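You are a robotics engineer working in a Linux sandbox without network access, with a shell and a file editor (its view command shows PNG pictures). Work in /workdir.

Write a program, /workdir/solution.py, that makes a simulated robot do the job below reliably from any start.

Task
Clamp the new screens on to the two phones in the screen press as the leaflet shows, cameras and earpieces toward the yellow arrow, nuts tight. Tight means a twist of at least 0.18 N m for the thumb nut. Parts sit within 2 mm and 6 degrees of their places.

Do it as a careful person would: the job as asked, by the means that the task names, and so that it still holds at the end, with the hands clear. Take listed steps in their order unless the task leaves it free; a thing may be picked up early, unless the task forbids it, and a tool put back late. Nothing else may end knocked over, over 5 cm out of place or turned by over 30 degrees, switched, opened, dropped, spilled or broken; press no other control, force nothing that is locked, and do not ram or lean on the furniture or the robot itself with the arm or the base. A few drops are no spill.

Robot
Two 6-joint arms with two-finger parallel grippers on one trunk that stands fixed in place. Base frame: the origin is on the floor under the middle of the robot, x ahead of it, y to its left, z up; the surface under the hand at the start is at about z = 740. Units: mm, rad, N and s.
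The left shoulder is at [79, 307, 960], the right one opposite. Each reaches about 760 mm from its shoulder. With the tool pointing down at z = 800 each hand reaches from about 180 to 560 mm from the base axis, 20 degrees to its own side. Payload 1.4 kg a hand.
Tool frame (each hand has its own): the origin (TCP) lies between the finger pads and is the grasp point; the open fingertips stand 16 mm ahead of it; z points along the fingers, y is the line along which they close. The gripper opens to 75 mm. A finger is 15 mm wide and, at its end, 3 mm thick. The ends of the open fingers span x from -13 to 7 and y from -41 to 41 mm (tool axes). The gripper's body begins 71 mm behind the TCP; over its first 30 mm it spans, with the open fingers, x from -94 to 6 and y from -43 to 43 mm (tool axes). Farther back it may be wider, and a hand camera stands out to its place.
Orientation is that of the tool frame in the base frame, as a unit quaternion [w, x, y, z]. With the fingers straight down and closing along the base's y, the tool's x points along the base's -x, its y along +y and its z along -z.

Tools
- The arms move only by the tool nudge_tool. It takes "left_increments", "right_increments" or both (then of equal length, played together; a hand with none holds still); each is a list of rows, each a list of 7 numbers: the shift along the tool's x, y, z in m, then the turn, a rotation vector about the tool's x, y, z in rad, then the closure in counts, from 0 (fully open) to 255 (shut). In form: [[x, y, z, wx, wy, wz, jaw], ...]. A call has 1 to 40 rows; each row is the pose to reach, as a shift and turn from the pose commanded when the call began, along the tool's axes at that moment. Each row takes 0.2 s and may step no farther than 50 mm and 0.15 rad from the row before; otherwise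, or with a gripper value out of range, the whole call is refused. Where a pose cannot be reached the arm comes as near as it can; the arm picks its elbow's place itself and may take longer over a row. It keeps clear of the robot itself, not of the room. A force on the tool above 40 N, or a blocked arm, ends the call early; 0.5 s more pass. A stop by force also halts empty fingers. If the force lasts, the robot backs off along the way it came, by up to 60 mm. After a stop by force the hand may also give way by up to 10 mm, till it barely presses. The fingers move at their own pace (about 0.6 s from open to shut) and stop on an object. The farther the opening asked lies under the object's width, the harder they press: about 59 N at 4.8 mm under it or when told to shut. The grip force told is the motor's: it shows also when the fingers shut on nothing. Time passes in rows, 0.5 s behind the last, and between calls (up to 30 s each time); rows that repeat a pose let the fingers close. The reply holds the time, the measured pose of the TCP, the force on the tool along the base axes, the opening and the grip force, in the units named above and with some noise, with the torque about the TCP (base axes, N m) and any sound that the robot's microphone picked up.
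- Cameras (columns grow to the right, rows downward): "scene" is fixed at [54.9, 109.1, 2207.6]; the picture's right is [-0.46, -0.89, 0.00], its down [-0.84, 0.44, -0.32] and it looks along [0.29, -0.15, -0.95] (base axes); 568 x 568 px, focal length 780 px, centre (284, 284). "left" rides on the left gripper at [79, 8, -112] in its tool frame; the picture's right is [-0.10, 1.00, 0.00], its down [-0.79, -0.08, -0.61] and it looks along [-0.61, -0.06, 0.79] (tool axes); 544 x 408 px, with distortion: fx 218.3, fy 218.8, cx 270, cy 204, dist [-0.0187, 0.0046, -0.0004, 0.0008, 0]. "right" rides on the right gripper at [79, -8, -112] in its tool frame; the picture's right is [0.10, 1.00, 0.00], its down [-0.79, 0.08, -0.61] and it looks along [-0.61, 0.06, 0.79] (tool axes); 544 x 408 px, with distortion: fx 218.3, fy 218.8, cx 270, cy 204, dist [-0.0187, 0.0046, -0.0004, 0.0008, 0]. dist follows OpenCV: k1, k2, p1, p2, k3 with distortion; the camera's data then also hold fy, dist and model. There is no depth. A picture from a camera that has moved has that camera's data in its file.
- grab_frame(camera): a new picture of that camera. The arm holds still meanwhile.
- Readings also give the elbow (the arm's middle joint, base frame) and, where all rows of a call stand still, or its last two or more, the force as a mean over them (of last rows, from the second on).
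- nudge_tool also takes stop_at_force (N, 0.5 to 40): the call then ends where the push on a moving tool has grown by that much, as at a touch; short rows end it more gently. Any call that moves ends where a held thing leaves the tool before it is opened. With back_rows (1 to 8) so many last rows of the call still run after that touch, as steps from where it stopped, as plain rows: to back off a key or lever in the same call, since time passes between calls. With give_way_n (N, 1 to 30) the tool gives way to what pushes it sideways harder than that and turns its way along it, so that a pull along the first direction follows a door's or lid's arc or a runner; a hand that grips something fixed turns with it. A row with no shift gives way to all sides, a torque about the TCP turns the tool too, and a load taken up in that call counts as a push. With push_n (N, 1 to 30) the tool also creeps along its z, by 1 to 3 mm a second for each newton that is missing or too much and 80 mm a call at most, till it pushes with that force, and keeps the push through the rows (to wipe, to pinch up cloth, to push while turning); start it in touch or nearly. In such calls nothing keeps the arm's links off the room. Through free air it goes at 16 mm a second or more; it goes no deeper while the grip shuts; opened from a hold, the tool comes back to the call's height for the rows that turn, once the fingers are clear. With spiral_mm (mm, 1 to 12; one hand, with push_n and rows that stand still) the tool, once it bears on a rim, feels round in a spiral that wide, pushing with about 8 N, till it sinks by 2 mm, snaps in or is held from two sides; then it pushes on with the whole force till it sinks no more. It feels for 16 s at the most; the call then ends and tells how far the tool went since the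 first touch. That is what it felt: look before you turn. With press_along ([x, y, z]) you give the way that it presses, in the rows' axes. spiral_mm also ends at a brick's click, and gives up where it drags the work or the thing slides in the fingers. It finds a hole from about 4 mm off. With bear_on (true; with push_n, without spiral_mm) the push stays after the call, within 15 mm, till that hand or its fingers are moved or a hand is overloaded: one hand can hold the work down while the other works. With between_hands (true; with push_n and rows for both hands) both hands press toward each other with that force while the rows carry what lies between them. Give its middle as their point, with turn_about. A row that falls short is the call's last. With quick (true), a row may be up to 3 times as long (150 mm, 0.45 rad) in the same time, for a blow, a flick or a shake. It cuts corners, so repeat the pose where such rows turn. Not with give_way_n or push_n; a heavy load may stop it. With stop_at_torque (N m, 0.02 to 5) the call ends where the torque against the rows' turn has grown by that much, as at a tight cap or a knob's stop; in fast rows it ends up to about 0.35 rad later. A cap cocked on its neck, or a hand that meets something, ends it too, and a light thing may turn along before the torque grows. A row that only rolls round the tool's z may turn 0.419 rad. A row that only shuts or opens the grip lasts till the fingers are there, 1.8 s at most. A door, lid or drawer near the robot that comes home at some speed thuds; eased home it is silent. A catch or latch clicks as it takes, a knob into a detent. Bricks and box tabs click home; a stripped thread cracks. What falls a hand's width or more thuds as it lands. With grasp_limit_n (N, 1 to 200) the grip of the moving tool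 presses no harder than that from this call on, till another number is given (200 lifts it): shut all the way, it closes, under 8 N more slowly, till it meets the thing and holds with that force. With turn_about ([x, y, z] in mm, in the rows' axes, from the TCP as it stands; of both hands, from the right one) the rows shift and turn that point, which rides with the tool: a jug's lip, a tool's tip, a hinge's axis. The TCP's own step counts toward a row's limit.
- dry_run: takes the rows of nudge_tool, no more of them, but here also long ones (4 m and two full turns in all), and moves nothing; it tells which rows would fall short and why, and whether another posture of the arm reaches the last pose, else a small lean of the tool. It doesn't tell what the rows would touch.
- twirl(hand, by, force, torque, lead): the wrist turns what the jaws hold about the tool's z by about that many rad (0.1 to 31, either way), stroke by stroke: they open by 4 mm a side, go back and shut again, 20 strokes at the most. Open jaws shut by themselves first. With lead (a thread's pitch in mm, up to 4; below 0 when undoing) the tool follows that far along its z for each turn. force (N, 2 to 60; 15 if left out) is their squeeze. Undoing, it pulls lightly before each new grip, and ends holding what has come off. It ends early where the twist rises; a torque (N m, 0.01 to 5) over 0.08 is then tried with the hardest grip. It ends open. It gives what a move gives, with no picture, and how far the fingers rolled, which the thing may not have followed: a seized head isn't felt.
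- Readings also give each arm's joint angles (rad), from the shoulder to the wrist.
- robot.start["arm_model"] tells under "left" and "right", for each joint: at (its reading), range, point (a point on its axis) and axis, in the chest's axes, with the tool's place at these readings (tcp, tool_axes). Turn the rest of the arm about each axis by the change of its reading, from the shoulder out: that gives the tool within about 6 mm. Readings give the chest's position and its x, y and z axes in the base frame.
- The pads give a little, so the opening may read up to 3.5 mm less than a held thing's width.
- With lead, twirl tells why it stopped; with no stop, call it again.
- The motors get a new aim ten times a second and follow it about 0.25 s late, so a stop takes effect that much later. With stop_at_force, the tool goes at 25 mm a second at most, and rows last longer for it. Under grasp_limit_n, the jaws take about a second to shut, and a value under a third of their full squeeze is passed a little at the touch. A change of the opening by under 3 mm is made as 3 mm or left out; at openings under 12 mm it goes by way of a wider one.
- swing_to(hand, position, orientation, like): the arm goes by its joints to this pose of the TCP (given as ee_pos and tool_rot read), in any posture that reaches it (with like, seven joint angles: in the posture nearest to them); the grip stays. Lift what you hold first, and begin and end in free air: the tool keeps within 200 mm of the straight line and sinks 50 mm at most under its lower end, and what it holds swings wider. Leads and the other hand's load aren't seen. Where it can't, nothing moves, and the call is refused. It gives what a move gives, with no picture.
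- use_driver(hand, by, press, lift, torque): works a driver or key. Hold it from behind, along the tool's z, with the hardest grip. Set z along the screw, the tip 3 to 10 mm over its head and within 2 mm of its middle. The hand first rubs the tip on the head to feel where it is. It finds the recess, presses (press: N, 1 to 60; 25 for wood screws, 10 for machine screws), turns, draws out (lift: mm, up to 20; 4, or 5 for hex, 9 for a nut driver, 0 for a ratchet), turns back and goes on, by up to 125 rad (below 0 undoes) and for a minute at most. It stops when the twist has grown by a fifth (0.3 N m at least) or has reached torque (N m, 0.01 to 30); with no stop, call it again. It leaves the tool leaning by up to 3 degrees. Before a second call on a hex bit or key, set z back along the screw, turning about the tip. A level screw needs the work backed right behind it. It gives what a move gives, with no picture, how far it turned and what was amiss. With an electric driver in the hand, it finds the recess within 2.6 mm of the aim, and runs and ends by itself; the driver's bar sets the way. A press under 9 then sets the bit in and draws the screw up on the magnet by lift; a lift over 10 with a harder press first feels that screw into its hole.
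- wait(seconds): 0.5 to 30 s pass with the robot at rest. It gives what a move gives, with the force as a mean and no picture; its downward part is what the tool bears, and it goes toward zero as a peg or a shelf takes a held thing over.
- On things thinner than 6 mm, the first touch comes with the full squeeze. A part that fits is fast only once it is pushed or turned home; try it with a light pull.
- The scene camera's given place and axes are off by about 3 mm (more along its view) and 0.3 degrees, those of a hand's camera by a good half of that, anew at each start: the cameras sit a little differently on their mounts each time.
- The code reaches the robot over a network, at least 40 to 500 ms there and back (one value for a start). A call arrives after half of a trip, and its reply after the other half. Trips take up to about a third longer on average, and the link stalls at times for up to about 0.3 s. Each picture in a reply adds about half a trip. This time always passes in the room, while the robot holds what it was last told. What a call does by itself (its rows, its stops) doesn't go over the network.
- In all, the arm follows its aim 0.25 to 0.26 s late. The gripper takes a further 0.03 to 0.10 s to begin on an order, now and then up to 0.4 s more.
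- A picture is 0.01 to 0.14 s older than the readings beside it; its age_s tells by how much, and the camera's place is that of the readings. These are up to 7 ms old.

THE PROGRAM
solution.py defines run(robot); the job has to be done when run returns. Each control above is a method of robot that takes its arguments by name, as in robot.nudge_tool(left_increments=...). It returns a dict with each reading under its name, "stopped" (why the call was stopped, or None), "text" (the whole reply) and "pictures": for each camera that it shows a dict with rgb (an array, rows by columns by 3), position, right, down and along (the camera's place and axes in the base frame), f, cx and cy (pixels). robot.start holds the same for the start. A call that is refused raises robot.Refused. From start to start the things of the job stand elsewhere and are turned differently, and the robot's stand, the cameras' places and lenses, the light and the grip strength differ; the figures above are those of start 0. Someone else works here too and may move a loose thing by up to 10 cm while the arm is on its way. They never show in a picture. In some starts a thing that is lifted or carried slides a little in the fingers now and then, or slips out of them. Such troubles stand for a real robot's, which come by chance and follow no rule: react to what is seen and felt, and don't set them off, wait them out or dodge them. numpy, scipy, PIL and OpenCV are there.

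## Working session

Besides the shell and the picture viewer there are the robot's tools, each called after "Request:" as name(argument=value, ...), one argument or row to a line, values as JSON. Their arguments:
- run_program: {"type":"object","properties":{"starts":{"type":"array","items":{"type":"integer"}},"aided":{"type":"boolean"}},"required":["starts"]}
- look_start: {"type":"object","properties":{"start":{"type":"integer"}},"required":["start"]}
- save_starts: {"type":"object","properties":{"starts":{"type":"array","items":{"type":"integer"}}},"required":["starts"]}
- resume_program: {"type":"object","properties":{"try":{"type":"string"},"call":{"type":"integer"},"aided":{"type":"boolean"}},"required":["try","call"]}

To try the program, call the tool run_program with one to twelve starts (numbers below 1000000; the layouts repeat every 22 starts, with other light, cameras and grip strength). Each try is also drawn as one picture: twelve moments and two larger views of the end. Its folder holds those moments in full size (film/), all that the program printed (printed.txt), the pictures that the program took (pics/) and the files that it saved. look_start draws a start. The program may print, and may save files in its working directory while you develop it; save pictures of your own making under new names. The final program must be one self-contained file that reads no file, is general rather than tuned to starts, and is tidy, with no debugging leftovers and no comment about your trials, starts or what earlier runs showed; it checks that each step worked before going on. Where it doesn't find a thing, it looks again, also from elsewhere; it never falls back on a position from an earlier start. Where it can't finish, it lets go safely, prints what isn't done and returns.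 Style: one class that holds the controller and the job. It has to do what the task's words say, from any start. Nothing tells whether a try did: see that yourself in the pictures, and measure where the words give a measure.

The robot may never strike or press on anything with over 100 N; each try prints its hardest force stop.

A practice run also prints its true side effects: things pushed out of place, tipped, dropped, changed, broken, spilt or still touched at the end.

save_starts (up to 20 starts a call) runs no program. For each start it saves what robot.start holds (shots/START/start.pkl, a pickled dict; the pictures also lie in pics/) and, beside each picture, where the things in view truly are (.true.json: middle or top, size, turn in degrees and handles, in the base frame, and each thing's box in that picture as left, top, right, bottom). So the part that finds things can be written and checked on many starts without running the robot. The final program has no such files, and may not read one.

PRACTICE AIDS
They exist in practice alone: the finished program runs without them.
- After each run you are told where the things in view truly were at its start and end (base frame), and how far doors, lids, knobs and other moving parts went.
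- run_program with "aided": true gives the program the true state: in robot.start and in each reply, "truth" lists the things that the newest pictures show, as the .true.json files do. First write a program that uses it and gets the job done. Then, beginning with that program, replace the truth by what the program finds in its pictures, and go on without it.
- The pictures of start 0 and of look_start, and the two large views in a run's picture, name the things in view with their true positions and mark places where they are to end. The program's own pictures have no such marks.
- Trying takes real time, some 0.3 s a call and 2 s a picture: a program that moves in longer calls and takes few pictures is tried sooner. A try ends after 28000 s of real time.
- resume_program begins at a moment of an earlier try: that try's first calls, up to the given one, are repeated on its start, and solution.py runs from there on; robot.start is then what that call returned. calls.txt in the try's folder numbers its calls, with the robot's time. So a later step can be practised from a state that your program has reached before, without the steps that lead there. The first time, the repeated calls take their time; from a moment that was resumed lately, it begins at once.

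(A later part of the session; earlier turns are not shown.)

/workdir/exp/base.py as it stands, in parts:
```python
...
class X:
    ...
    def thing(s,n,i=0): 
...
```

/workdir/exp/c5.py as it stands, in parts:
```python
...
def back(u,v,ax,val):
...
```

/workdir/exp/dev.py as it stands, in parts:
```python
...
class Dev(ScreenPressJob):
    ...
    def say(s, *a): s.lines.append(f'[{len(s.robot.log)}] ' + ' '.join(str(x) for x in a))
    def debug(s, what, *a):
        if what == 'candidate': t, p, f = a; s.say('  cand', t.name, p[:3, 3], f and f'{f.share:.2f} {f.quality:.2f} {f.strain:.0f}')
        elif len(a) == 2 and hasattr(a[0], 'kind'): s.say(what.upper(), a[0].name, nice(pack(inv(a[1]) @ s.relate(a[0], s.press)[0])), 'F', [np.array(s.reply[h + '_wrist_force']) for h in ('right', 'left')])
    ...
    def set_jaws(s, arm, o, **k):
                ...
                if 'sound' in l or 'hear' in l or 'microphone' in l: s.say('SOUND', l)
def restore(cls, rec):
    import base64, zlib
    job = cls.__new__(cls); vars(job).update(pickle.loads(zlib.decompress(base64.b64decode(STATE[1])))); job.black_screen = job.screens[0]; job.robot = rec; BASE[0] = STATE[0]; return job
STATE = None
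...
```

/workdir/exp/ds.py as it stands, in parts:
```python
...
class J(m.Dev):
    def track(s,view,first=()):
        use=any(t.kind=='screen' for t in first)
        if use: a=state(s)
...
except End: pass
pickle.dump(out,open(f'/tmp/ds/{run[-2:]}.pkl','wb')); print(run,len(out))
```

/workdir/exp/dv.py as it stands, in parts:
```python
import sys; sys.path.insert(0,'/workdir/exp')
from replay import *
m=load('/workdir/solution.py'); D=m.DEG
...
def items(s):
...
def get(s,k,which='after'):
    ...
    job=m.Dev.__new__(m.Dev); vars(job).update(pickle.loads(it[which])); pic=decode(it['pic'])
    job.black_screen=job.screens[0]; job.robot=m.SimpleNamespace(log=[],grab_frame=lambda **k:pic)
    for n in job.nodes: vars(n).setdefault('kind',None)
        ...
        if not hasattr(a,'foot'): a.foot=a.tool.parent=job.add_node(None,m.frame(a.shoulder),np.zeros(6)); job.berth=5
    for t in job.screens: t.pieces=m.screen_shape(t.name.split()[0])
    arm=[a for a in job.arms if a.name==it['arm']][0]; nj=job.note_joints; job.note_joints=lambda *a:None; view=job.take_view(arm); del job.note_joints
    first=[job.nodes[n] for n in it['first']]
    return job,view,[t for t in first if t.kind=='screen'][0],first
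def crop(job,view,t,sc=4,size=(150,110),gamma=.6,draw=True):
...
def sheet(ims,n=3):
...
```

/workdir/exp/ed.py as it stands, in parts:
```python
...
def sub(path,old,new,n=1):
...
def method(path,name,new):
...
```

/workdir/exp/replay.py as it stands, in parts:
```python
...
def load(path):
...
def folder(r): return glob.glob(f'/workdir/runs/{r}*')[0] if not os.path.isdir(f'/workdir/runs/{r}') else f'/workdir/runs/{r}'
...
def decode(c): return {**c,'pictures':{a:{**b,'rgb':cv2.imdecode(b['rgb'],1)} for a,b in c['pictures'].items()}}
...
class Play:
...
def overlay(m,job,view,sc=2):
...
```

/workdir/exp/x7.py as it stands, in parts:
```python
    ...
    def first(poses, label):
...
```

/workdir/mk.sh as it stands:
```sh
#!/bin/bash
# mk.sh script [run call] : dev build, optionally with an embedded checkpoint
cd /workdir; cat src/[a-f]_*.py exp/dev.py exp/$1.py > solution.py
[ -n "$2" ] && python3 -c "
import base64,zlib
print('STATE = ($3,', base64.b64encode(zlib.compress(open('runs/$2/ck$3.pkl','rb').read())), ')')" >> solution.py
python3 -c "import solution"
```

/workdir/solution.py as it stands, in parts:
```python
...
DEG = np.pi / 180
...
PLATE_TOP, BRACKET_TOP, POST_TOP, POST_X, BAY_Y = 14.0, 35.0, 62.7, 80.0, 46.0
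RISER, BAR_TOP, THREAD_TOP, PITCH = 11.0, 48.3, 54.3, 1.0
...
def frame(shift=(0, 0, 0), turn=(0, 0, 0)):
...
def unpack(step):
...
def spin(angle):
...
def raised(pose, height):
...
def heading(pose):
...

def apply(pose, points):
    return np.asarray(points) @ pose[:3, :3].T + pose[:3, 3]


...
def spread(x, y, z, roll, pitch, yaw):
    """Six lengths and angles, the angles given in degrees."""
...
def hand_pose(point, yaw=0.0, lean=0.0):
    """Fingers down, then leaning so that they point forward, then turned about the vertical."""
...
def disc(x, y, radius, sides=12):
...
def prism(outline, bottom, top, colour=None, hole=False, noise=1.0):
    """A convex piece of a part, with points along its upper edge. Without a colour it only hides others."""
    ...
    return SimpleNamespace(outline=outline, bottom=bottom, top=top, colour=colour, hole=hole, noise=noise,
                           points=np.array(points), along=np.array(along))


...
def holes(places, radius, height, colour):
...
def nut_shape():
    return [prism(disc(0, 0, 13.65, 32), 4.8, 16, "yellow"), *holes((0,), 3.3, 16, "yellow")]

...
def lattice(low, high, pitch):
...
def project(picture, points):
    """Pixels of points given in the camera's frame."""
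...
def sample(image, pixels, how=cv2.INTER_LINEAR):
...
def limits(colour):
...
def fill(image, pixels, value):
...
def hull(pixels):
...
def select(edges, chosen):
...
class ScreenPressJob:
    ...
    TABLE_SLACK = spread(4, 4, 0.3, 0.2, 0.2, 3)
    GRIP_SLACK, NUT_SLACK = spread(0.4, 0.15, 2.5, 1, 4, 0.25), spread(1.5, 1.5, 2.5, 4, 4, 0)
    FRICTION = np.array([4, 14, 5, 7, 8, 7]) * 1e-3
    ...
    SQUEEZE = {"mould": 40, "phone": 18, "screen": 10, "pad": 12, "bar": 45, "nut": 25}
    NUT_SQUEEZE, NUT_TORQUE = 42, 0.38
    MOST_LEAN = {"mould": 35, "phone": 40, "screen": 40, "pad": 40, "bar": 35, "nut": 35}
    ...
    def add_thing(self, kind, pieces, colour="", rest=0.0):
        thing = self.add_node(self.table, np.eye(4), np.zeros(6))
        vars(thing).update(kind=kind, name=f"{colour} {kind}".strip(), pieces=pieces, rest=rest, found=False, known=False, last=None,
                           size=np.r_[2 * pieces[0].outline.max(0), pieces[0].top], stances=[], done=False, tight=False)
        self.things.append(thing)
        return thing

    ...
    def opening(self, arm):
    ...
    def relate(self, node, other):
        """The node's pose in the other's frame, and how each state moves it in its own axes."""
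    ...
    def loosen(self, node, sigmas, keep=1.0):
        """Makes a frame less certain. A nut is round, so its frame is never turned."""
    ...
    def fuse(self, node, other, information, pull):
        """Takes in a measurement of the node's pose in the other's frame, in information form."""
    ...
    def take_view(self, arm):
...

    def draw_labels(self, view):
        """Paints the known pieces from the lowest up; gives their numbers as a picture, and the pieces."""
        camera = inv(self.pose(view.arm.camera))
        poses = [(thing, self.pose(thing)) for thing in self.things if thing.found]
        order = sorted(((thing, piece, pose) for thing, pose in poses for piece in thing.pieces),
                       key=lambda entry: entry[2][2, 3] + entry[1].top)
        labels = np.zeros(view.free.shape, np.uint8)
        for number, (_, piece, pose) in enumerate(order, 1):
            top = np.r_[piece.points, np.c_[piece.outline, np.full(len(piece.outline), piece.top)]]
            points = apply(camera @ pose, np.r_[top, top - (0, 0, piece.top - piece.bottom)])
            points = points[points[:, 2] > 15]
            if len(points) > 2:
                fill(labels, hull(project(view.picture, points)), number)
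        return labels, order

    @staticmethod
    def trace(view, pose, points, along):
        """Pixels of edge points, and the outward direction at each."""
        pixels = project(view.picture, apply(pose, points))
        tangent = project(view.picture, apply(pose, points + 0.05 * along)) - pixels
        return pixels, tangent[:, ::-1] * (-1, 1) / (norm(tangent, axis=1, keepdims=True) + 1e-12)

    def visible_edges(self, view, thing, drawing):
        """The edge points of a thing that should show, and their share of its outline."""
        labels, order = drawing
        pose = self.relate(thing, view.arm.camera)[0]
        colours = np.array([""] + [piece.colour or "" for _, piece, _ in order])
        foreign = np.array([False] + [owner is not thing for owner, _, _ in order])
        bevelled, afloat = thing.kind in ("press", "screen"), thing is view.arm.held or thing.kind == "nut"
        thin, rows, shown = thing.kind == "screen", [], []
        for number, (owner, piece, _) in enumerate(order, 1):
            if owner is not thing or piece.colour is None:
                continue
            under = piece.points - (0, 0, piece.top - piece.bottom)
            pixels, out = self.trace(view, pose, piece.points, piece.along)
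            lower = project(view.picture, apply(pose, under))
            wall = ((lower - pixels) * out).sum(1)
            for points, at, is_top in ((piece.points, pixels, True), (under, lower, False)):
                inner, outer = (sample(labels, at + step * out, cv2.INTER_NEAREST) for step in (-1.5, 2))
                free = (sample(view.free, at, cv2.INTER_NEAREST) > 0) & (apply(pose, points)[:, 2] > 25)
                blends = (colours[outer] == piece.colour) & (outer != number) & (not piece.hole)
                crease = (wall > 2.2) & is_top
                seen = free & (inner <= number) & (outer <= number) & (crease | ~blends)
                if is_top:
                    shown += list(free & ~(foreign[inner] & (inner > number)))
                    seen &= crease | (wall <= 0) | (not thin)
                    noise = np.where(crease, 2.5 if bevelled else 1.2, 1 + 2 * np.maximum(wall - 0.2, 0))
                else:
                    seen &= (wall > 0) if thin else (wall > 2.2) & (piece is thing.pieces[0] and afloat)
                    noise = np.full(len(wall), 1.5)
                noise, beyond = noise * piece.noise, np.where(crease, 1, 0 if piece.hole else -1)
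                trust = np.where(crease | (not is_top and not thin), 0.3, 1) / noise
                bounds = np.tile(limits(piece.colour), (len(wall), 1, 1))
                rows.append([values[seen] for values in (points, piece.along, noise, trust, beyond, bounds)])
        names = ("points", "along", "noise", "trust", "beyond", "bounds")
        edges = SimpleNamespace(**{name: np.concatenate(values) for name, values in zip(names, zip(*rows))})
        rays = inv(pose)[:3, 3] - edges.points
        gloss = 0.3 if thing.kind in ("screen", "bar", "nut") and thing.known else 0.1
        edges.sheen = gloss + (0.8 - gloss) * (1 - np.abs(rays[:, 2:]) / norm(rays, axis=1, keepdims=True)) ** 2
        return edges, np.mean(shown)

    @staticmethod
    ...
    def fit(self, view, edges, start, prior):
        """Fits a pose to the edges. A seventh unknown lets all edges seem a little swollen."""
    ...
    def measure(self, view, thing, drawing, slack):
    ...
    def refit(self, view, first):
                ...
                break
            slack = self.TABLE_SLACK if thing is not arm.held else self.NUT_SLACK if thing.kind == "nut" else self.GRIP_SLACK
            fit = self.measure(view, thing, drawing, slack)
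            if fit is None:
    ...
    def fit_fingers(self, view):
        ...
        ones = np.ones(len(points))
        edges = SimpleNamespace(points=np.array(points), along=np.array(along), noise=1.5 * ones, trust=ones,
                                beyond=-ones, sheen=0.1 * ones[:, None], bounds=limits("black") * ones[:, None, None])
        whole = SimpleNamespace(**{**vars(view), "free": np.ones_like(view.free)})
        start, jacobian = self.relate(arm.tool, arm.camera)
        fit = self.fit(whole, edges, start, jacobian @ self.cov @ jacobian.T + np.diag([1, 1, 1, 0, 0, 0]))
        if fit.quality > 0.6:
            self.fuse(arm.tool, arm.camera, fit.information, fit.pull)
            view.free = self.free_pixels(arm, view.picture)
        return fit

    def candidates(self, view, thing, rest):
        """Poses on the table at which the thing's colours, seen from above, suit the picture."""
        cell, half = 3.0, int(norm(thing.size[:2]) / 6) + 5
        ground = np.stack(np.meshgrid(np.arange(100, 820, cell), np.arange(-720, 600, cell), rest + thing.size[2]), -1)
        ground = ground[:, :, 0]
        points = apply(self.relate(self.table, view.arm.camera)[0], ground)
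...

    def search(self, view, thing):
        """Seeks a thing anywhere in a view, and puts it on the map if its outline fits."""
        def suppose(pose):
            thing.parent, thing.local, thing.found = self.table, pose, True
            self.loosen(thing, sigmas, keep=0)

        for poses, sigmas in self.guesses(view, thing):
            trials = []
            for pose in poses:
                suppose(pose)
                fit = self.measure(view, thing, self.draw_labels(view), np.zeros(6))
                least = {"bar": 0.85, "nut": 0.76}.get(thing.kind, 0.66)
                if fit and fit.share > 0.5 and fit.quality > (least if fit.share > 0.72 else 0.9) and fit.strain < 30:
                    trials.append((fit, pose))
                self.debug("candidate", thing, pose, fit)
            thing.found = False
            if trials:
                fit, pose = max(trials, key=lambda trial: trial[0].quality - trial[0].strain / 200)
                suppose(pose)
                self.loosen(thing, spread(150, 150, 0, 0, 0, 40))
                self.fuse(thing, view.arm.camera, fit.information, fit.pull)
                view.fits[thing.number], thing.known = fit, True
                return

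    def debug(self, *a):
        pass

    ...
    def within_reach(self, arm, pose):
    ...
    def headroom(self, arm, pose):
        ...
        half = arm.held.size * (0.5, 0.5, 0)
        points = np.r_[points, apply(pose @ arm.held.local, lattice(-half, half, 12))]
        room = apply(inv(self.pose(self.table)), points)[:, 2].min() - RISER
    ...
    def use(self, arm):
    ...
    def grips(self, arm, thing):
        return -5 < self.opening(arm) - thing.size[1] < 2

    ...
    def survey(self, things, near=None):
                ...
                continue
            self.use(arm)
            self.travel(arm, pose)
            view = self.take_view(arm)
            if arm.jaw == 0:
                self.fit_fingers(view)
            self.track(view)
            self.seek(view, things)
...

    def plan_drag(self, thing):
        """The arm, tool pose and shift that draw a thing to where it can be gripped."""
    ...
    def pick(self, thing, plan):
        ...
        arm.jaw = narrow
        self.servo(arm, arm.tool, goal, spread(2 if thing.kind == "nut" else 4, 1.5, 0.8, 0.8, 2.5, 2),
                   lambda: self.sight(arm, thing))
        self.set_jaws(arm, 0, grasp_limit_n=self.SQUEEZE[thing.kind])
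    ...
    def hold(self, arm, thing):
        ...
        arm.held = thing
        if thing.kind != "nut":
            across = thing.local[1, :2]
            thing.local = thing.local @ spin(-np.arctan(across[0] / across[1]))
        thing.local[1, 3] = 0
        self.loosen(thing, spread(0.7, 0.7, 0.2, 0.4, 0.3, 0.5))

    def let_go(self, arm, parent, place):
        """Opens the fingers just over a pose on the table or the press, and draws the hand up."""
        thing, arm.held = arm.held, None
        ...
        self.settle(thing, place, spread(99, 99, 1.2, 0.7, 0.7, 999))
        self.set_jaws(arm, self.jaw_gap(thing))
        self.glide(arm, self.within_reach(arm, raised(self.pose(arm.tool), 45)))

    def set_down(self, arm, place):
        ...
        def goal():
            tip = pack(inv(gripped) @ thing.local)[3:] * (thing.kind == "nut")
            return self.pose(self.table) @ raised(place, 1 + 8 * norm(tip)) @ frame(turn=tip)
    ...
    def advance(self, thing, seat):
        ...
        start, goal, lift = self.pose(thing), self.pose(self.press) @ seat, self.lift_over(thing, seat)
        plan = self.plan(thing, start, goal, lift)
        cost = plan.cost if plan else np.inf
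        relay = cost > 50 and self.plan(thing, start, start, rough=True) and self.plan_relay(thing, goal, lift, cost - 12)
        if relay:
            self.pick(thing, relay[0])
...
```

View /workdir/v/a.png

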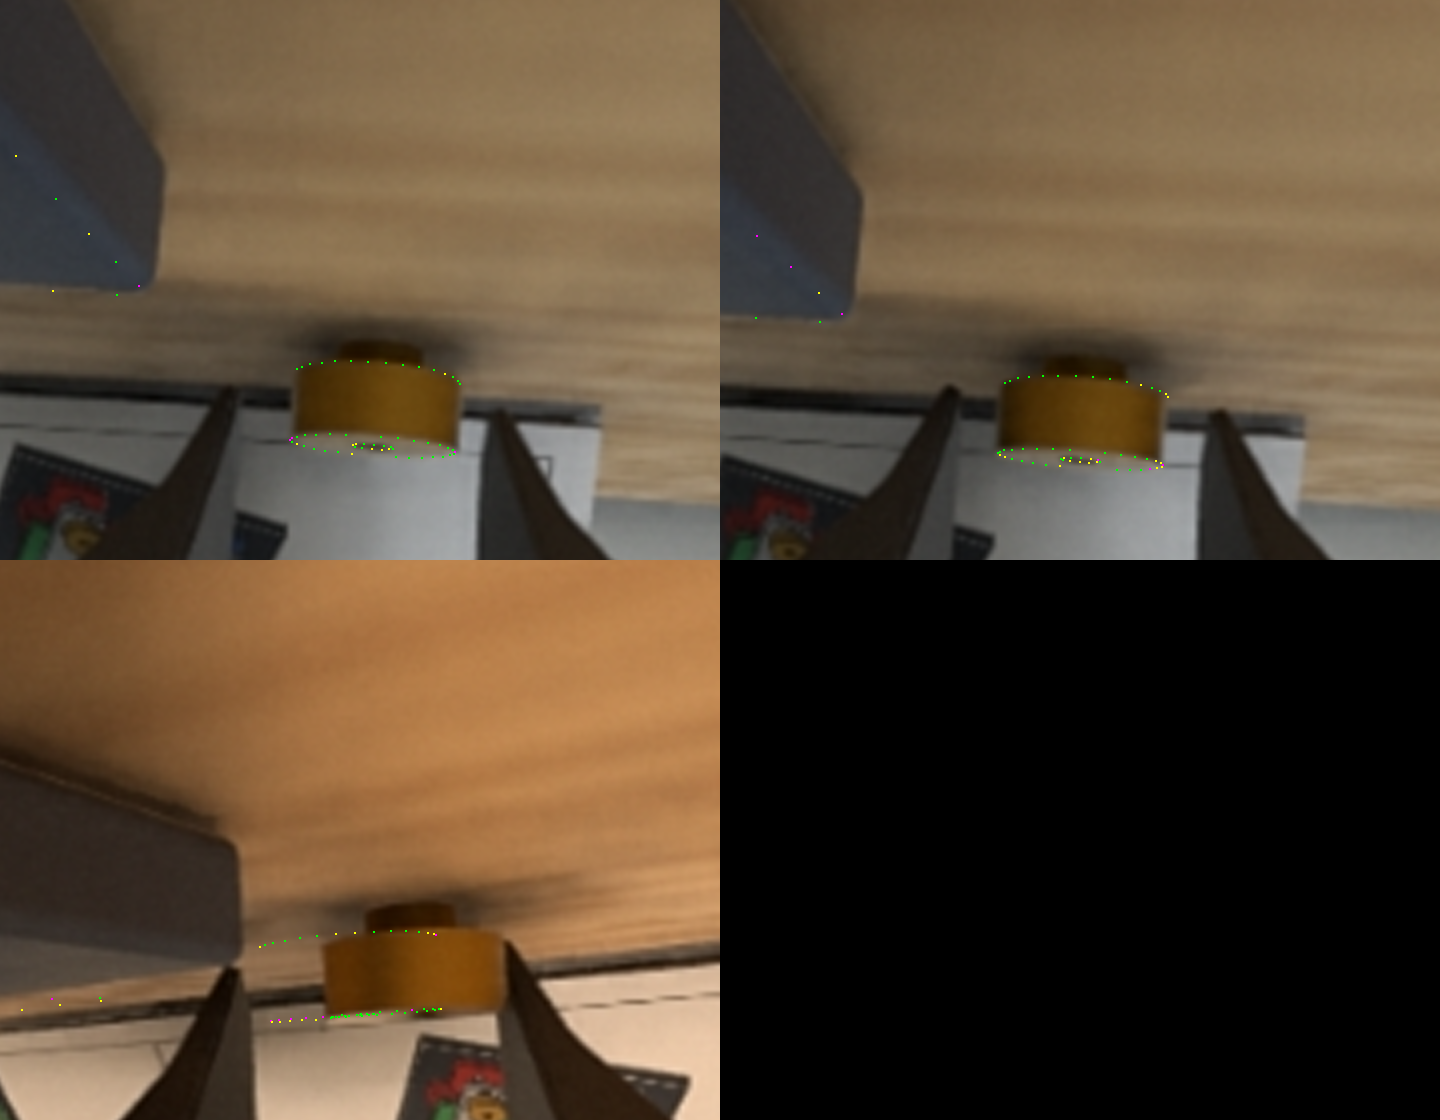

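```bash
cd /workdir && cat > /tmp/e.py <<'E'
import sys; sys.path.insert(0,'/workdir/exp')
from ed import *
sub('a_','''                           points=np.array(points), along=np.array(along))
''','''                           points=np.array(points), along=np.array(along),
                           corners=np.array([(x, y, z) for x, y in outline for z in (bottom, top)]))


def contours(piece, eye):
    """Points and directions of a piece's rim toward the eye, of its other rim, and of the lines where its walls turn away."""
    other = piece.points - (0, 0, piece.top - piece.bottom)
    way = 1 if 2 * eye[2] > piece.top + piece.bottom else -1
    sides = np.roll(piece.outline, -1, 0) - piece.outline
    facing = ((eye[:2] - piece.outline) * sides[:, ::-1]) @ (1, -1) > 0
    lines = np.reshape([(*piece.outline[i], z, 0, 0, -1 if facing[i] else 1)
                        for i in np.flatnonzero(facing != np.roll(facing, 1))
                        for z in np.arange(piece.bottom + 1.5, piece.top - 1, 1.6)], (-1, 6))
    return np.vstack([*(piece.points, other)[::way], lines[:, :3]]), np.vstack([way * piece.along] * 2 + [lines[:, 3:]])
''')
sub('a_','''    return [prism(disc(0, 0, 13.65, 32), 4.8, 16, "yellow"), *holes((0,), 3.3, 16, "yellow")]''',
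'''    return [prism(disc(0, 0, 13.65, 32), 4.8, 16, "yellow"), prism(disc(0, 0, 6.7), 0, 4.8, "yellow"),
            *holes((0,), 3.3, 16, "yellow"), *holes((0,), 3.3, 0, "yellow")]''')
sub('a_','''def apply(pose''','''def is_upright(pose):
    return pose[2, 2] > 0.75


def apply(pose''')
method('c_','draw_labels','''
    def draw_labels(self, view):
        """Paints the known pieces from the lowest up; gives their numbers as a picture, and the pieces."""
        def level(entry):
            _, piece, pose = entry
            if is_upright(pose):
                return pose[2, 3] + piece.top
            return pose[2, 3] + 15 + piece.corners.mean(0)[1:] @ inv(camera @ pose)[1:3, 3] / 1e4

        camera = inv(self.pose(view.arm.camera))
        poses = [(thing, self.pose(thing)) for thing in self.things if thing.found]
        order = sorted(((thing, piece, pose) for thing, pose in poses for piece in thing.pieces), key=level)
        labels = np.zeros(view.free.shape, np.uint8)
        for number, (_, piece, pose) in enumerate(order, 1):
            points = apply(camera @ pose, np.r_[piece.corners, piece.points, piece.points - (0, 0, piece.top - piece.bottom)])
            points = points[points[:, 2] > 15]
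            if len(points) > 2:
                fill(labels, hull(project(view.picture, points)), number)
        return labels, order
''')
method('c_','visible_edges','''
    def visible_edges(self, view, thing, drawing):
        """The edge points of a thing that should show, and their share of its outline.
        Where a thing rests on something, its lower edges are lost in shadow."""
        labels, order = drawing
        pose = self.relate(thing, view.arm.camera)[0]
        eye = inv(pose)[:3, 3]
        colours = np.array([""] + [piece.colour or "" for _, piece, _ in order])
        foreign = np.array([False] + [owner is not thing for owner, _, _ in order])
        thin, bulky = thing.kind == "screen", thing.kind == "nut" or not is_upright(self.pose(thing))
        gloss = 0.3 if thing.kind in ("screen", "bar", "nut") and thing.known else 0.1
        rows, shown = [], []
        for number, (owner, piece, _) in enumerate(order, 1):
            if owner is not thing or piece.colour is None:
                continue
            points, along = contours(piece, eye)
            rim, other_rim, line = np.minimum(np.arange(len(points)) // len(piece.points), 2) == [[0], [1], [2]]
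            pixels, out = self.trace(view, pose, points, along)
            wall = np.resize(((pixels[other_rim] - pixels[rim]) * out[rim]).sum(1), len(points))
            steep = np.abs(eye[2] - points[:, 2]) / norm(eye - points, axis=1)
            inner, outer = (sample(labels, pixels + step * out, cv2.INTER_NEAREST) for step in (-1.5, 2))
            free = (sample(view.free, pixels, cv2.INTER_NEAREST) > 0) & (apply(pose, points)[:, 2] > 25)
            shown += list((free & ~(foreign[inner] & (inner > number)))[rim])
            blends = (colours[outer] == piece.colour) & (outer != number) & (not piece.hole)
            crease = rim & (wall > 2.2)
            afloat = thin or bulky or (thing is view.arm.held and piece is thing.pieces[0])
            seen = crease | rim & (steep > 0.1) & ((wall <= 0) | (not thin))
            seen |= other_rim & afloat & (wall > (0 if thin else 2.2)) | line & bulky & (steep < 0.85)
            seen &= free & (inner <= number) & (outer <= number) & (crease | ~blends)
            noise = np.select([crease, rim], [2.5 if thin or thing is self.press else 1.2, 1 + 2 * np.maximum(wall - 0.2, 0)], 1.5)
            noise *= piece.noise
            trust = np.where(crease | other_rim & (not thin), 0.3, 1) / noise
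            beyond = np.where(crease, 1, 0 if piece.hole else -1)
            sheen = gloss + (0.8 - gloss) * ((1 - steep) ** 2 * ~line)[:, None]
            bounds = np.tile(limits(piece.colour), (len(points), 1, 1))
            rows.append([values[seen] for values in (points, along, noise, trust, beyond, sheen, bounds)])
        names = ("points", "along", "noise", "trust", "beyond", "sheen", "bounds")
        return SimpleNamespace(**{name: np.concatenate(values) for name, values in zip(names, zip(*rows))}), np.mean(shown)
''')
sub('e_','''            self.use(arm)
            self.travel(arm, pose)
            view = self.take_view(arm)
            if arm.jaw == 0:
                self.fit_fingers(view)
''','''            self.use(arm)
            arm.jaw = 0
            self.travel(arm, pose)
            view = self.take_view(arm)
            self.fit_fingers(view)
''')
E
python3 /tmp/e.py && ./mk.sh x5 && sed -e "s/any(t.kind=='screen' for t in first)/any(t.kind=='nut' for t in first) and (not any(t.done for t in first) or len(rb.log)%13==0)/; s/        if all(t.done for t in s.screens).*//; s#/tmp/ds/{run#/tmp/ds/n{run#" exp/ds.py > exp/dsn.py && (python3 exp/dsn.py 031_start58 560 & python3 exp/dsn.py 031_start65 560; wait; python3 exp/dsn.py 031_start64 500 & python3 exp/dsn.py 027_start38 500; wait)
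sed -i "s/    for t in job.screens: t.pieces/    for t in job.nuts: t.pieces=m.nut_shape()\n    for t in job.screens: t.pieces/; s/if t.kind=='screen'\]\[0\]/if t.kind in('screen','nut')][0]/" exp/dv.py
cat > exp/z5.py <<'E'
from dv import *
old=load(folder('031_start58')+'/solution.py'); R={}
for s in ('n58','n65','n64','n38'):
    for it in items(s):
        job,view,t,_=get(s,it); M=job.relate(t,view.arm.camera)[0]; eye=m.inv(M)[:3,3]; el=(eye[2]-16)/np.linalg.norm(eye)
        cat=('held' if t is view.arm.held else 'post' if t.parent is job.press else 'table')+(' low' if el<.2 else '')
        r=[]
        for mod in (old,m):
            t.pieces=mod.nut_shape(); e,_=mod.Dev.visible_edges(job,view,t,mod.Dev.draw_labels(job,view))
            if len(e.points)<15: r+=[0,0,0,0]; continue
            f=job.fit(view,e,M,np.diag(m.spread(2,2,1,.5,.5,.01)**2)); r+=[f.quality,*(M[:3,:3]@f.step[:3])]
        R.setdefault(cat,[]).append(r)
np.set_printoptions(precision=2)
for k,v in R.items(): v=np.array(v); d=v[:,5:]-v[:,1:4]; print(k,len(v),np.percentile(v[:,0],(5,50)),np.percentile(v[:,4],(5,50)),np.median(d,0),np.percentile(np.abs(d),90,axis=0))
E
sed -i "s/    for t in job.nuts: t.pieces=m.nut_shape()/    for t in job.things:\n        for p in t.pieces: p.corners=np.array([(x,y,z) for x,y in p.outline for z in (p.bottom,p.top)])\n    for t in job.nuts: t.pieces=m.nut_shape()/" exp/dv.py; python3 exp/z5.py
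```

```text
031_start58 78
031_start65 99
027_start38 53
031_start64 48
table 85 [0.82 0.98] [0.85 0.97] [ 0.    0.01 -0.14] [0.07 0.06 0.51]
held 123 [0.88 0.99] [0.88 0.99] [0. 0. 0.] [0.   0.01 0.14]
post 23 [0.95 0.99] [0.9  0.98] [ 0.  0. -0.] [0.07 0.05 0.22]
table low 35 [0.42 0.77] [0.29 0.84] [ 0.19  0.43 -0.93] [3.43 0.87 3.36]
held low 12 [0.   0.91] [0.81 0.98] [-0.06 -0.07 -0.61] [0.56 0.35 2.57]
```

```bash
cd /workdir && cat > /tmp/e.py <<'E'
import sys; sys.path.insert(0,'/workdir/exp')
from ed import *
sub('b_','''    NUT_SQUEEZE,''','''    # How a dropped part may lie: its roll in degrees, and in how many directions that is tried.
    TUMBLES = {"mould": ((40, 2), (90, 2), (180, 1)), "bar": ((40, 2), (90, 1)), "nut": ((32, 8), (90, 12), (180, 1))}
    NUT_SQUEEZE,''')
sub('b_','''        vars(thing).update(kind=kind, name=f"{colour} {kind}".strip(), pieces=pieces, rest=rest, found=False, known=False, last=None,
                           size=np.r_[2 * pieces[0].outline.max(0), pieces[0].top], stances=[], done=False, tight=False)''',
'''        vars(thing).update(kind=kind, name=f"{colour} {kind}".strip(), pieces=pieces, rest=rest,
                           size=np.r_[2 * pieces[0].outline.max(0), pieces[0].top], middle=pieces[0].corners.mean(0),
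                           corners=np.vstack([piece.corners for piece in pieces]), last=None, stances=[],
                           found=False, known=False, tumbled=False, done=False, tight=False)''')
sub('b_','NUT_SLACK = spread(0.4, 0.15, 2.5, 1, 4, 0.25), spread(1.5, 1.5, 2.5, 4, 4, 0)','FREE_SLACK = spread(0.4, 0.15, 2.5, 1, 4, 0.25), spread(2, 2, 2.5, 4, 4, 2)')
sub('c_','''            slack = self.TABLE_SLACK if thing is not arm.held else self.NUT_SLACK if thing.kind == "nut" else self.GRIP_SLACK
''','''            slack = self.GRIP_SLACK if thing is arm.held else self.TABLE_SLACK
            if thing.tumbled or (thing is arm.held and thing.kind == "nut"):
                slack = self.FREE_SLACK
''')
method('c_','guesses','''
    def rolled_candidates(self, view, thing, rest):
        """The same for a thing that leans, or lies on its side or its back."""
        for roll, count in self.TUMBLES.get(thing.kind, ()):
            attitude = frame(turn=(roll * DEG, 0, 0)) @ frame(-thing.middle)
            middle = rest - apply(attitude, thing.corners)[:, 2].min()
            for pose in self.candidates(view, thing, middle - thing.size[2]):
                for number in range(count):
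                    yield raised(pose, thing.size[2]) @ spin(2 * np.pi * number / count) @ attitude

    def guesses(self, view, thing):
        """Sets of poses at which to try a thing, each pose with its spread, the likeliest set first.
        One that was lost may have stayed, been moved, or fallen over or on top of others."""
        def possible(pose):
            owner = self.owner(view, drawing, apply(pose, thing.size * (0, 0, 1)))
            return owner is None or (thing.last is not None and owner.kind != thing.kind)

        drawing, tilt = self.draw_labels(view), 2 if thing.kind == "nut" else 7
        if thing.last is None:
            yield [(pose, spread(6, 6, 0.3, 0.2, 0.2, 4)) for pose in self.candidates(view, thing, thing.rest) if possible(pose)]
            return
        if possible(thing.last) and thing.kind not in self.TUMBLES:
            yield [(thing.last, spread(2, 2, 1, 1, 1, 2))]
        for rests in (0, RISER), (24, 36, 48):
            guesses = [(thing.last, spread(2, 2, 1, tilt, tilt, 2))]
            for rest in rests:
                guesses += [(pose, spread(6, 6, 5, tilt, tilt, 4)) for pose in self.candidates(view, thing, rest)]
                guesses += [(pose, spread(6, 6, 6, 10, 10, 4)) for pose in self.rolled_candidates(view, thing, rest)]
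            yield [(pose, sigmas) for pose, sigmas in guesses
                   if possible(pose) and (0 in rests or not self.fits_at(thing, self.pose(self.table) @ pose))]
''')
method('c_','search','''
    def search(self, view, thing):
        """Seeks a thing anywhere in a view, and puts it on the map if its outline fits."""
        def suppose(pose, sigmas):
            thing.parent, thing.local, thing.found = self.table, pose, True
            self.loosen(thing, sigmas, keep=0)

        least = {"bar": 0.85, "nut": 0.76}.get(thing.kind, 0.66)
        for guesses in self.guesses(view, thing):
            trials = []
            for guess in guesses:
                suppose(*guess)
                fit = self.measure(view, thing, self.draw_labels(view), np.zeros(6))
                if fit and fit.share > 0.5 and fit.quality > (least if fit.share > 0.72 else 0.9) and fit.strain < 30:
                    trials.append((fit, guess))
                self.debug("candidate", thing, guess[0], fit)
            thing.found = False
            if trials:
                fit, guess = max(trials, key=lambda trial: trial[0].quality - trial[0].strain / 200)
                suppose(*guess)
                self.loosen(thing, spread(150, 150, 0, 0, 0, 40) * is_upright(thing.local))
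                self.fuse(thing, view.arm.camera, fit.information, fit.pull)
                view.fits[thing.number], thing.known = fit, True
                thing.tumbled = thing.kind in self.TUMBLES and thing.local[2, 2] < np.cos(22 * DEG)
                return
''')
sub('d_','''        points = np.r_[points, apply(pose @ arm.held.local, lattice(-half, half, 12))]''','''        points = np.r_[points, apply(pose @ arm.held.local, np.r_[lattice(-half, half, 12), arm.held.corners])]''')
sub('d_','''        return -5 < self.opening(arm) - thing.size[1] < 2''','''        return (4 if thing.tumbled else thing.size[1] - 5) < self.opening(arm) < thing.size[1] + 2''')
sub('e_','''    def plan_drag(''','''    def plan_tipping(self, thing):
        """The plan for gripping a part that has fallen over, and a pose at a vacated place from which it drops
        the right way up. One on its back gets on to its side first."""
        start, table, is_round = self.pose(thing), self.pose(self.table), thing.kind == "nut"
        tilt, middle = np.arccos(start[2, 2]) / DEG, apply(start, thing.middle)
        along = np.arctan2(start[1, 2], start[0, 2]) if is_round else heading(start)
        yaws = along + np.arange(0, 360, 30 if is_round and tilt > 135 else 180) * DEG
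        turns = [*(min(tilt, 90) - np.array([0, 9, 17])), 0] if is_round else [0 if tilt < 60 else 45 if tilt < 135 else 72]
        grips = []
        for arm, yaw, lean in itertools.product(self.arms, yaws, range(-45, 46, 9)):
            tool = hand_pose(middle, yaw, lean * DEG) @ frame((0, 0, -10))
            fingers = apply(tool, self.finger_points(25))
            tool = raised(tool, max(apply(start, thing.corners)[:, 2].min() + 1 - fingers[:, 2].min(), 0))
            grip = inv(start) @ tool
            cost = self.stance_cost(arm, thing, start, grip, 15) + abs(lean - 4) / 3
            grips.append(SimpleNamespace(cost=cost, arm=arm, grip=grip, lean=lean * DEG, axis=spin(yaw)[:3, int(is_round)]))
        best = (np.inf, None, None)
        for turn, plan, way in itertools.product(turns, sorted(grips, key=lambda plan: plan.cost), (1, -1)):
            tipped = frame(turn=plan.axis * way * turn * DEG) @ frame(-middle) @ start
            lowest = apply(tipped, np.r_[thing.corners, apply(plan.grip, self.finger_points(25))])[:, 2].min()
            base = plan.cost + 2 * (turns[0] - turn)
            for spot, yaw in itertools.product(self.spots, np.arange(0, 360, 30) * DEG):
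                if base < best[0] and tipped[2, 2] > start[2, 2] - 0.01 and spot[2, 3] < RISER / 2:
                    place = frame(spot[:3, 3] - (0, 0, lowest), (0, 0, yaw)) @ tipped
                    away = 1 + place[0, 2]
                    cost = base + 10 * away * is_round + self.stance_cost(plan.arm, thing, table @ place, plan.grip, 30)
                    cost += abs(norm(place[:2, 3] - plan.arm.shoulder[:2]) - 400) / 10
                    if cost < best[0] and self.fits_at(thing, table @ place):
                        best = (cost, plan, place)
        if best[1] is None:
            raise LookupError(f"the {thing.name} has fallen over where neither hand can get at it")
        return best[1:]

    def plan_drag(''')
sub('e_','''        if thing.kind != "nut":
            across = thing.local[1, :2]
            thing.local = thing.local @ spin(-np.arctan(across[0] / across[1]))
        thing.local[1, 3] = 0
''','''        if thing.kind != "nut" and not thing.tumbled:
            across = thing.local[1, :2]
            thing.local = thing.local @ spin(-np.arctan(across[0] / across[1]))
        thing.local[1, 3] -= apply(thing.local, thing.middle)[1]
''')
sub('e_','''        self.set_jaws(arm, self.jaw_gap(thing))
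        self.glide(arm, self.within_reach(arm, raised(self.pose(arm.tool), 45)))
''','''        self.set_jaws(arm, self.opening(arm) + 15)
        tool = self.pose(arm.tool)
        if thing.tumbled:
            self.lose(thing)
        self.glide(arm, self.within_reach(arm, tool @ frame((0, 0, -45)) if thing.tumbled else raised(tool, 45)))
''')
sub('e_','''and draws the hand up."""''','''and draws the hand away."""''')
sub('e_','''[3:] * (thing.kind == "nut")''','''[3:] * (thing.kind == "nut" or thing.tumbled)''')
sub('e_','''        self.servo(arm, arm.tool, goal, spread(2 if thing.kind == "nut" else 4, 1.5, 0.8, 0.8, 2.5, 2),
                   lambda: self.sight(arm, thing))''','''        tolerance = spread(2 if thing.kind == "nut" else 4, 1.5, 0.8, 0.8, 2.5, 2)
        self.servo(arm, arm.tool, goal, tolerance * (1.5 if thing.tumbled else 1), lambda: self.sight(arm, thing))''')
sub('f_','''        plan = self.plan(thing, start, goal, lift)
        cost = plan.cost if plan else np.inf
        relay = cost > 50 and self.plan(thing, start, start, rough=True) and self.plan_relay(thing, goal, lift, cost - 12)
        if relay:''','''        if thing.tumbled:
            plan, relay = None, self.plan_tipping(thing)
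        else:
            plan = self.plan(thing, start, goal, lift)
            unsure = thing is self.black_screen and self.relate(thing, self.table)[0][2, 3] > PLATE_TOP
            cost = plan.cost if plan and not unsure else np.inf
            relay = cost > 50 and self.plan(thing, start, start, rough=True) and self.plan_relay(thing, goal, lift, cost - 12)
        if relay:''')
p='/workdir/exp/dev.py'; s=open(p).read()
s=s.replace("t, p, f = a; s.say('  cand', t.name, p[:3, 3], f and","t, p, f = a; f and f.quality > .5 and s.say('  cand', t.name, p[:3, 3], p[:3, 2], f and")
open(p,'w').write(s)
E
python3 /tmp/e.py; python3 - <<'E'
p='/workdir/exp/dev.py'; s=open(p).read()
if 'def upgrade' not in s:
    s=s.replace("def restore(","""def upgrade(job):
    job.black_screen = job.screens[0]
    for n in job.nodes: vars(n).setdefault('kind', None)
    for t in job.things:
        c = t.name.split()[0]; t.pieces = globals()[t.kind + '_shape'](*[c] * (c != t.kind))
        vars(t).setdefault('tumbled', False); t.middle = t.pieces[0].corners.mean(0); t.corners = np.vstack([p.corners for p in t.pieces])
def restore(""").replace("job.black_screen = job.screens[0]; job.robot = rec","upgrade(job); job.robot = rec")
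open(p,'w').write(s)
for f in('ck','dv'):
    p=f'/workdir/exp/{f}.py'; s=open(p).read().replace("job.black_screen=job.screens[0];","m.upgrade(job);"); open(p,'w').write(s)
E
./mk.sh x5; cat > exp/srch.py <<'E'
"""srch.py RUN call...: rerun the search at these calls with the current code"""
from dv import *
import io,contextlib,time
run=sys.argv[1]; want=list(map(int,sys.argv[2:])); o=load(folder(run)+'/solution.py'); o.checkpoint=lambda j:None; rb=Play(run,max(want)); S=[]
class J(o.Dev):
    def search(s,view,t):
        if len(rb.log) in want: S.append((len(rb.log),pickle.dumps({k:v for k,v in vars(s).items() if k not in('robot','view')}),view.arm.name,t.number,rb.all[len(rb.log)-1][2]))
        super().search(view,t)
try:
    with contextlib.redirect_stdout(io.StringIO()): o.script(o.restore(J,rb) if o.STATE else J(rb))
except End: pass
ims=[]
for k,st,an,n,pic in S:
    job=m.Dev.__new__(m.Dev); vars(job).update(pickle.loads(st)); m.upgrade(job); job.robot=m.SimpleNamespace(log=[],grab_frame=lambda **k:decode(pic)); job.note_joints=lambda *a:None
    view=job.take_view([a for a in job.arms if a.name==an][0]); t=job.nodes[n]; C=[]; job.debug=lambda w,t,p,f: f and C.append((round(f.quality,2),round(f.clarity,2),round(f.strain),int(np.arccos((p@m.unpack(f.step))[2,2])/D)))
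    t0=time.time(); job.search(view,t); b={}
    for c in sorted(C): b[round(c[3]/45)]=tuple(map(float,c))
    print(k,t.name,t.found,t.local[:3,3],t.local[:3,2],len(C),f'{time.time()-t0:.0f}s',*sorted(b.values())[::-1])
    if t.found:
        im=overlay(m,job,view,3); x,y=(m.project(view.picture,job.relate(t,view.arm.camera)[0][:3,3])*3).astype(int); r=110 if t.kind=='nut' else 300
        ims.append(cv2.resize(np.pad(im,((r,r),(r,r),(0,0)))[y:y+2*r,x:x+2*r],(440,440) if r<200 else (600,600),interpolation=0))
        if t.tumbled:
            t0=time.time()
            try: p,pl=job.plan_tipping(t); print('    ',p.arm.name,round(p.lean/D),round(p.cost),pl[:3,3],pl[:3,2],(pl@p.grip)[:3,2],f'{time.time()-t0:.0f}s')
            except LookupError as e: print('    ',e)
if ims: sheet(ims)
E
python3 exp/srch.py 031_start56 31 33 35 37 39 41 43
```

```text
31 red mould True [ 390.7 -235.7   47. ] [-0.2 -1.   0. ] 62 2s (0.87, 0.57, 1.0, 89.0) (0.58, 0.38, 1.0, 175.0) (0.45, 0.25, 8.0, 46.0) (0.39, 0.28, 10.0, 5.0)
     right 18 5 [ 462.3 -353.9   23.3] [-0.2 -0.7  0.7] [ 0.1 -0.7 -0.7] 0s
33 red mould False [ 361. -216.   69.] [ 0.  0. -1.] 45 2s (0.87, 0.46, 12.0, 42.0) (0.76, 0.52, 3.0, 83.0) (0.69, 0.5, 0.0, 178.0) (0.41, 0.27, 15.0, 2.0)
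35 red mould True [ 352.6 -215.7   23.4] [ 0.   0.1 -1. ] 57 2s (0.83, 0.63, 2.0, 175.0) (0.77, 0.51, 8.0, 96.0) (0.64, 0.43, 16.0, 50.0) (0.43, 0.23, 4.0, 4.0)
     the red mould has fallen over where neither hand can get at it
37 red mould False [ 424. -240.   69.] [ 0.  0. -1.] 57 3s (0.46, 0.21, 4.0, 90.0) (0.37, 0.23, 4.0, 3.0) (0.33, 0.17, 7.0, 164.0) (0.33, 0.16, 6.0, 43.0)
39 red mould False [ 391. -231.   45.] [ 0.  0. -1.] 16 2s (0.86, 0.68, 1.0, 178.0) (0.63, 0.37, 6.0, 46.0) (0.62, 0.39, 6.0, 89.0) (0.49, 0.32, 3.0, 8.0)
41 red mould False [ 418. -240.   69.] [ 0.  0. -1.] 88 3s (0.6, 0.27, 2.0, 88.0) (0.52, 0.28, 2.0, 170.0) (0.45, 0.27, 17.0, 8.0) (0.38, 0.19, 8.0, 39.0)
43 red mould False [ 367. -213.   69.] [ 0.  0. -1.] 26 2s (0.67, 0.35, 0.0, 89.0) (0.63, 0.33, 5.0, 41.0) (0.5, 0.21, 4.0, 167.0) (0.47, 0.29, 5.0, 7.0)
```

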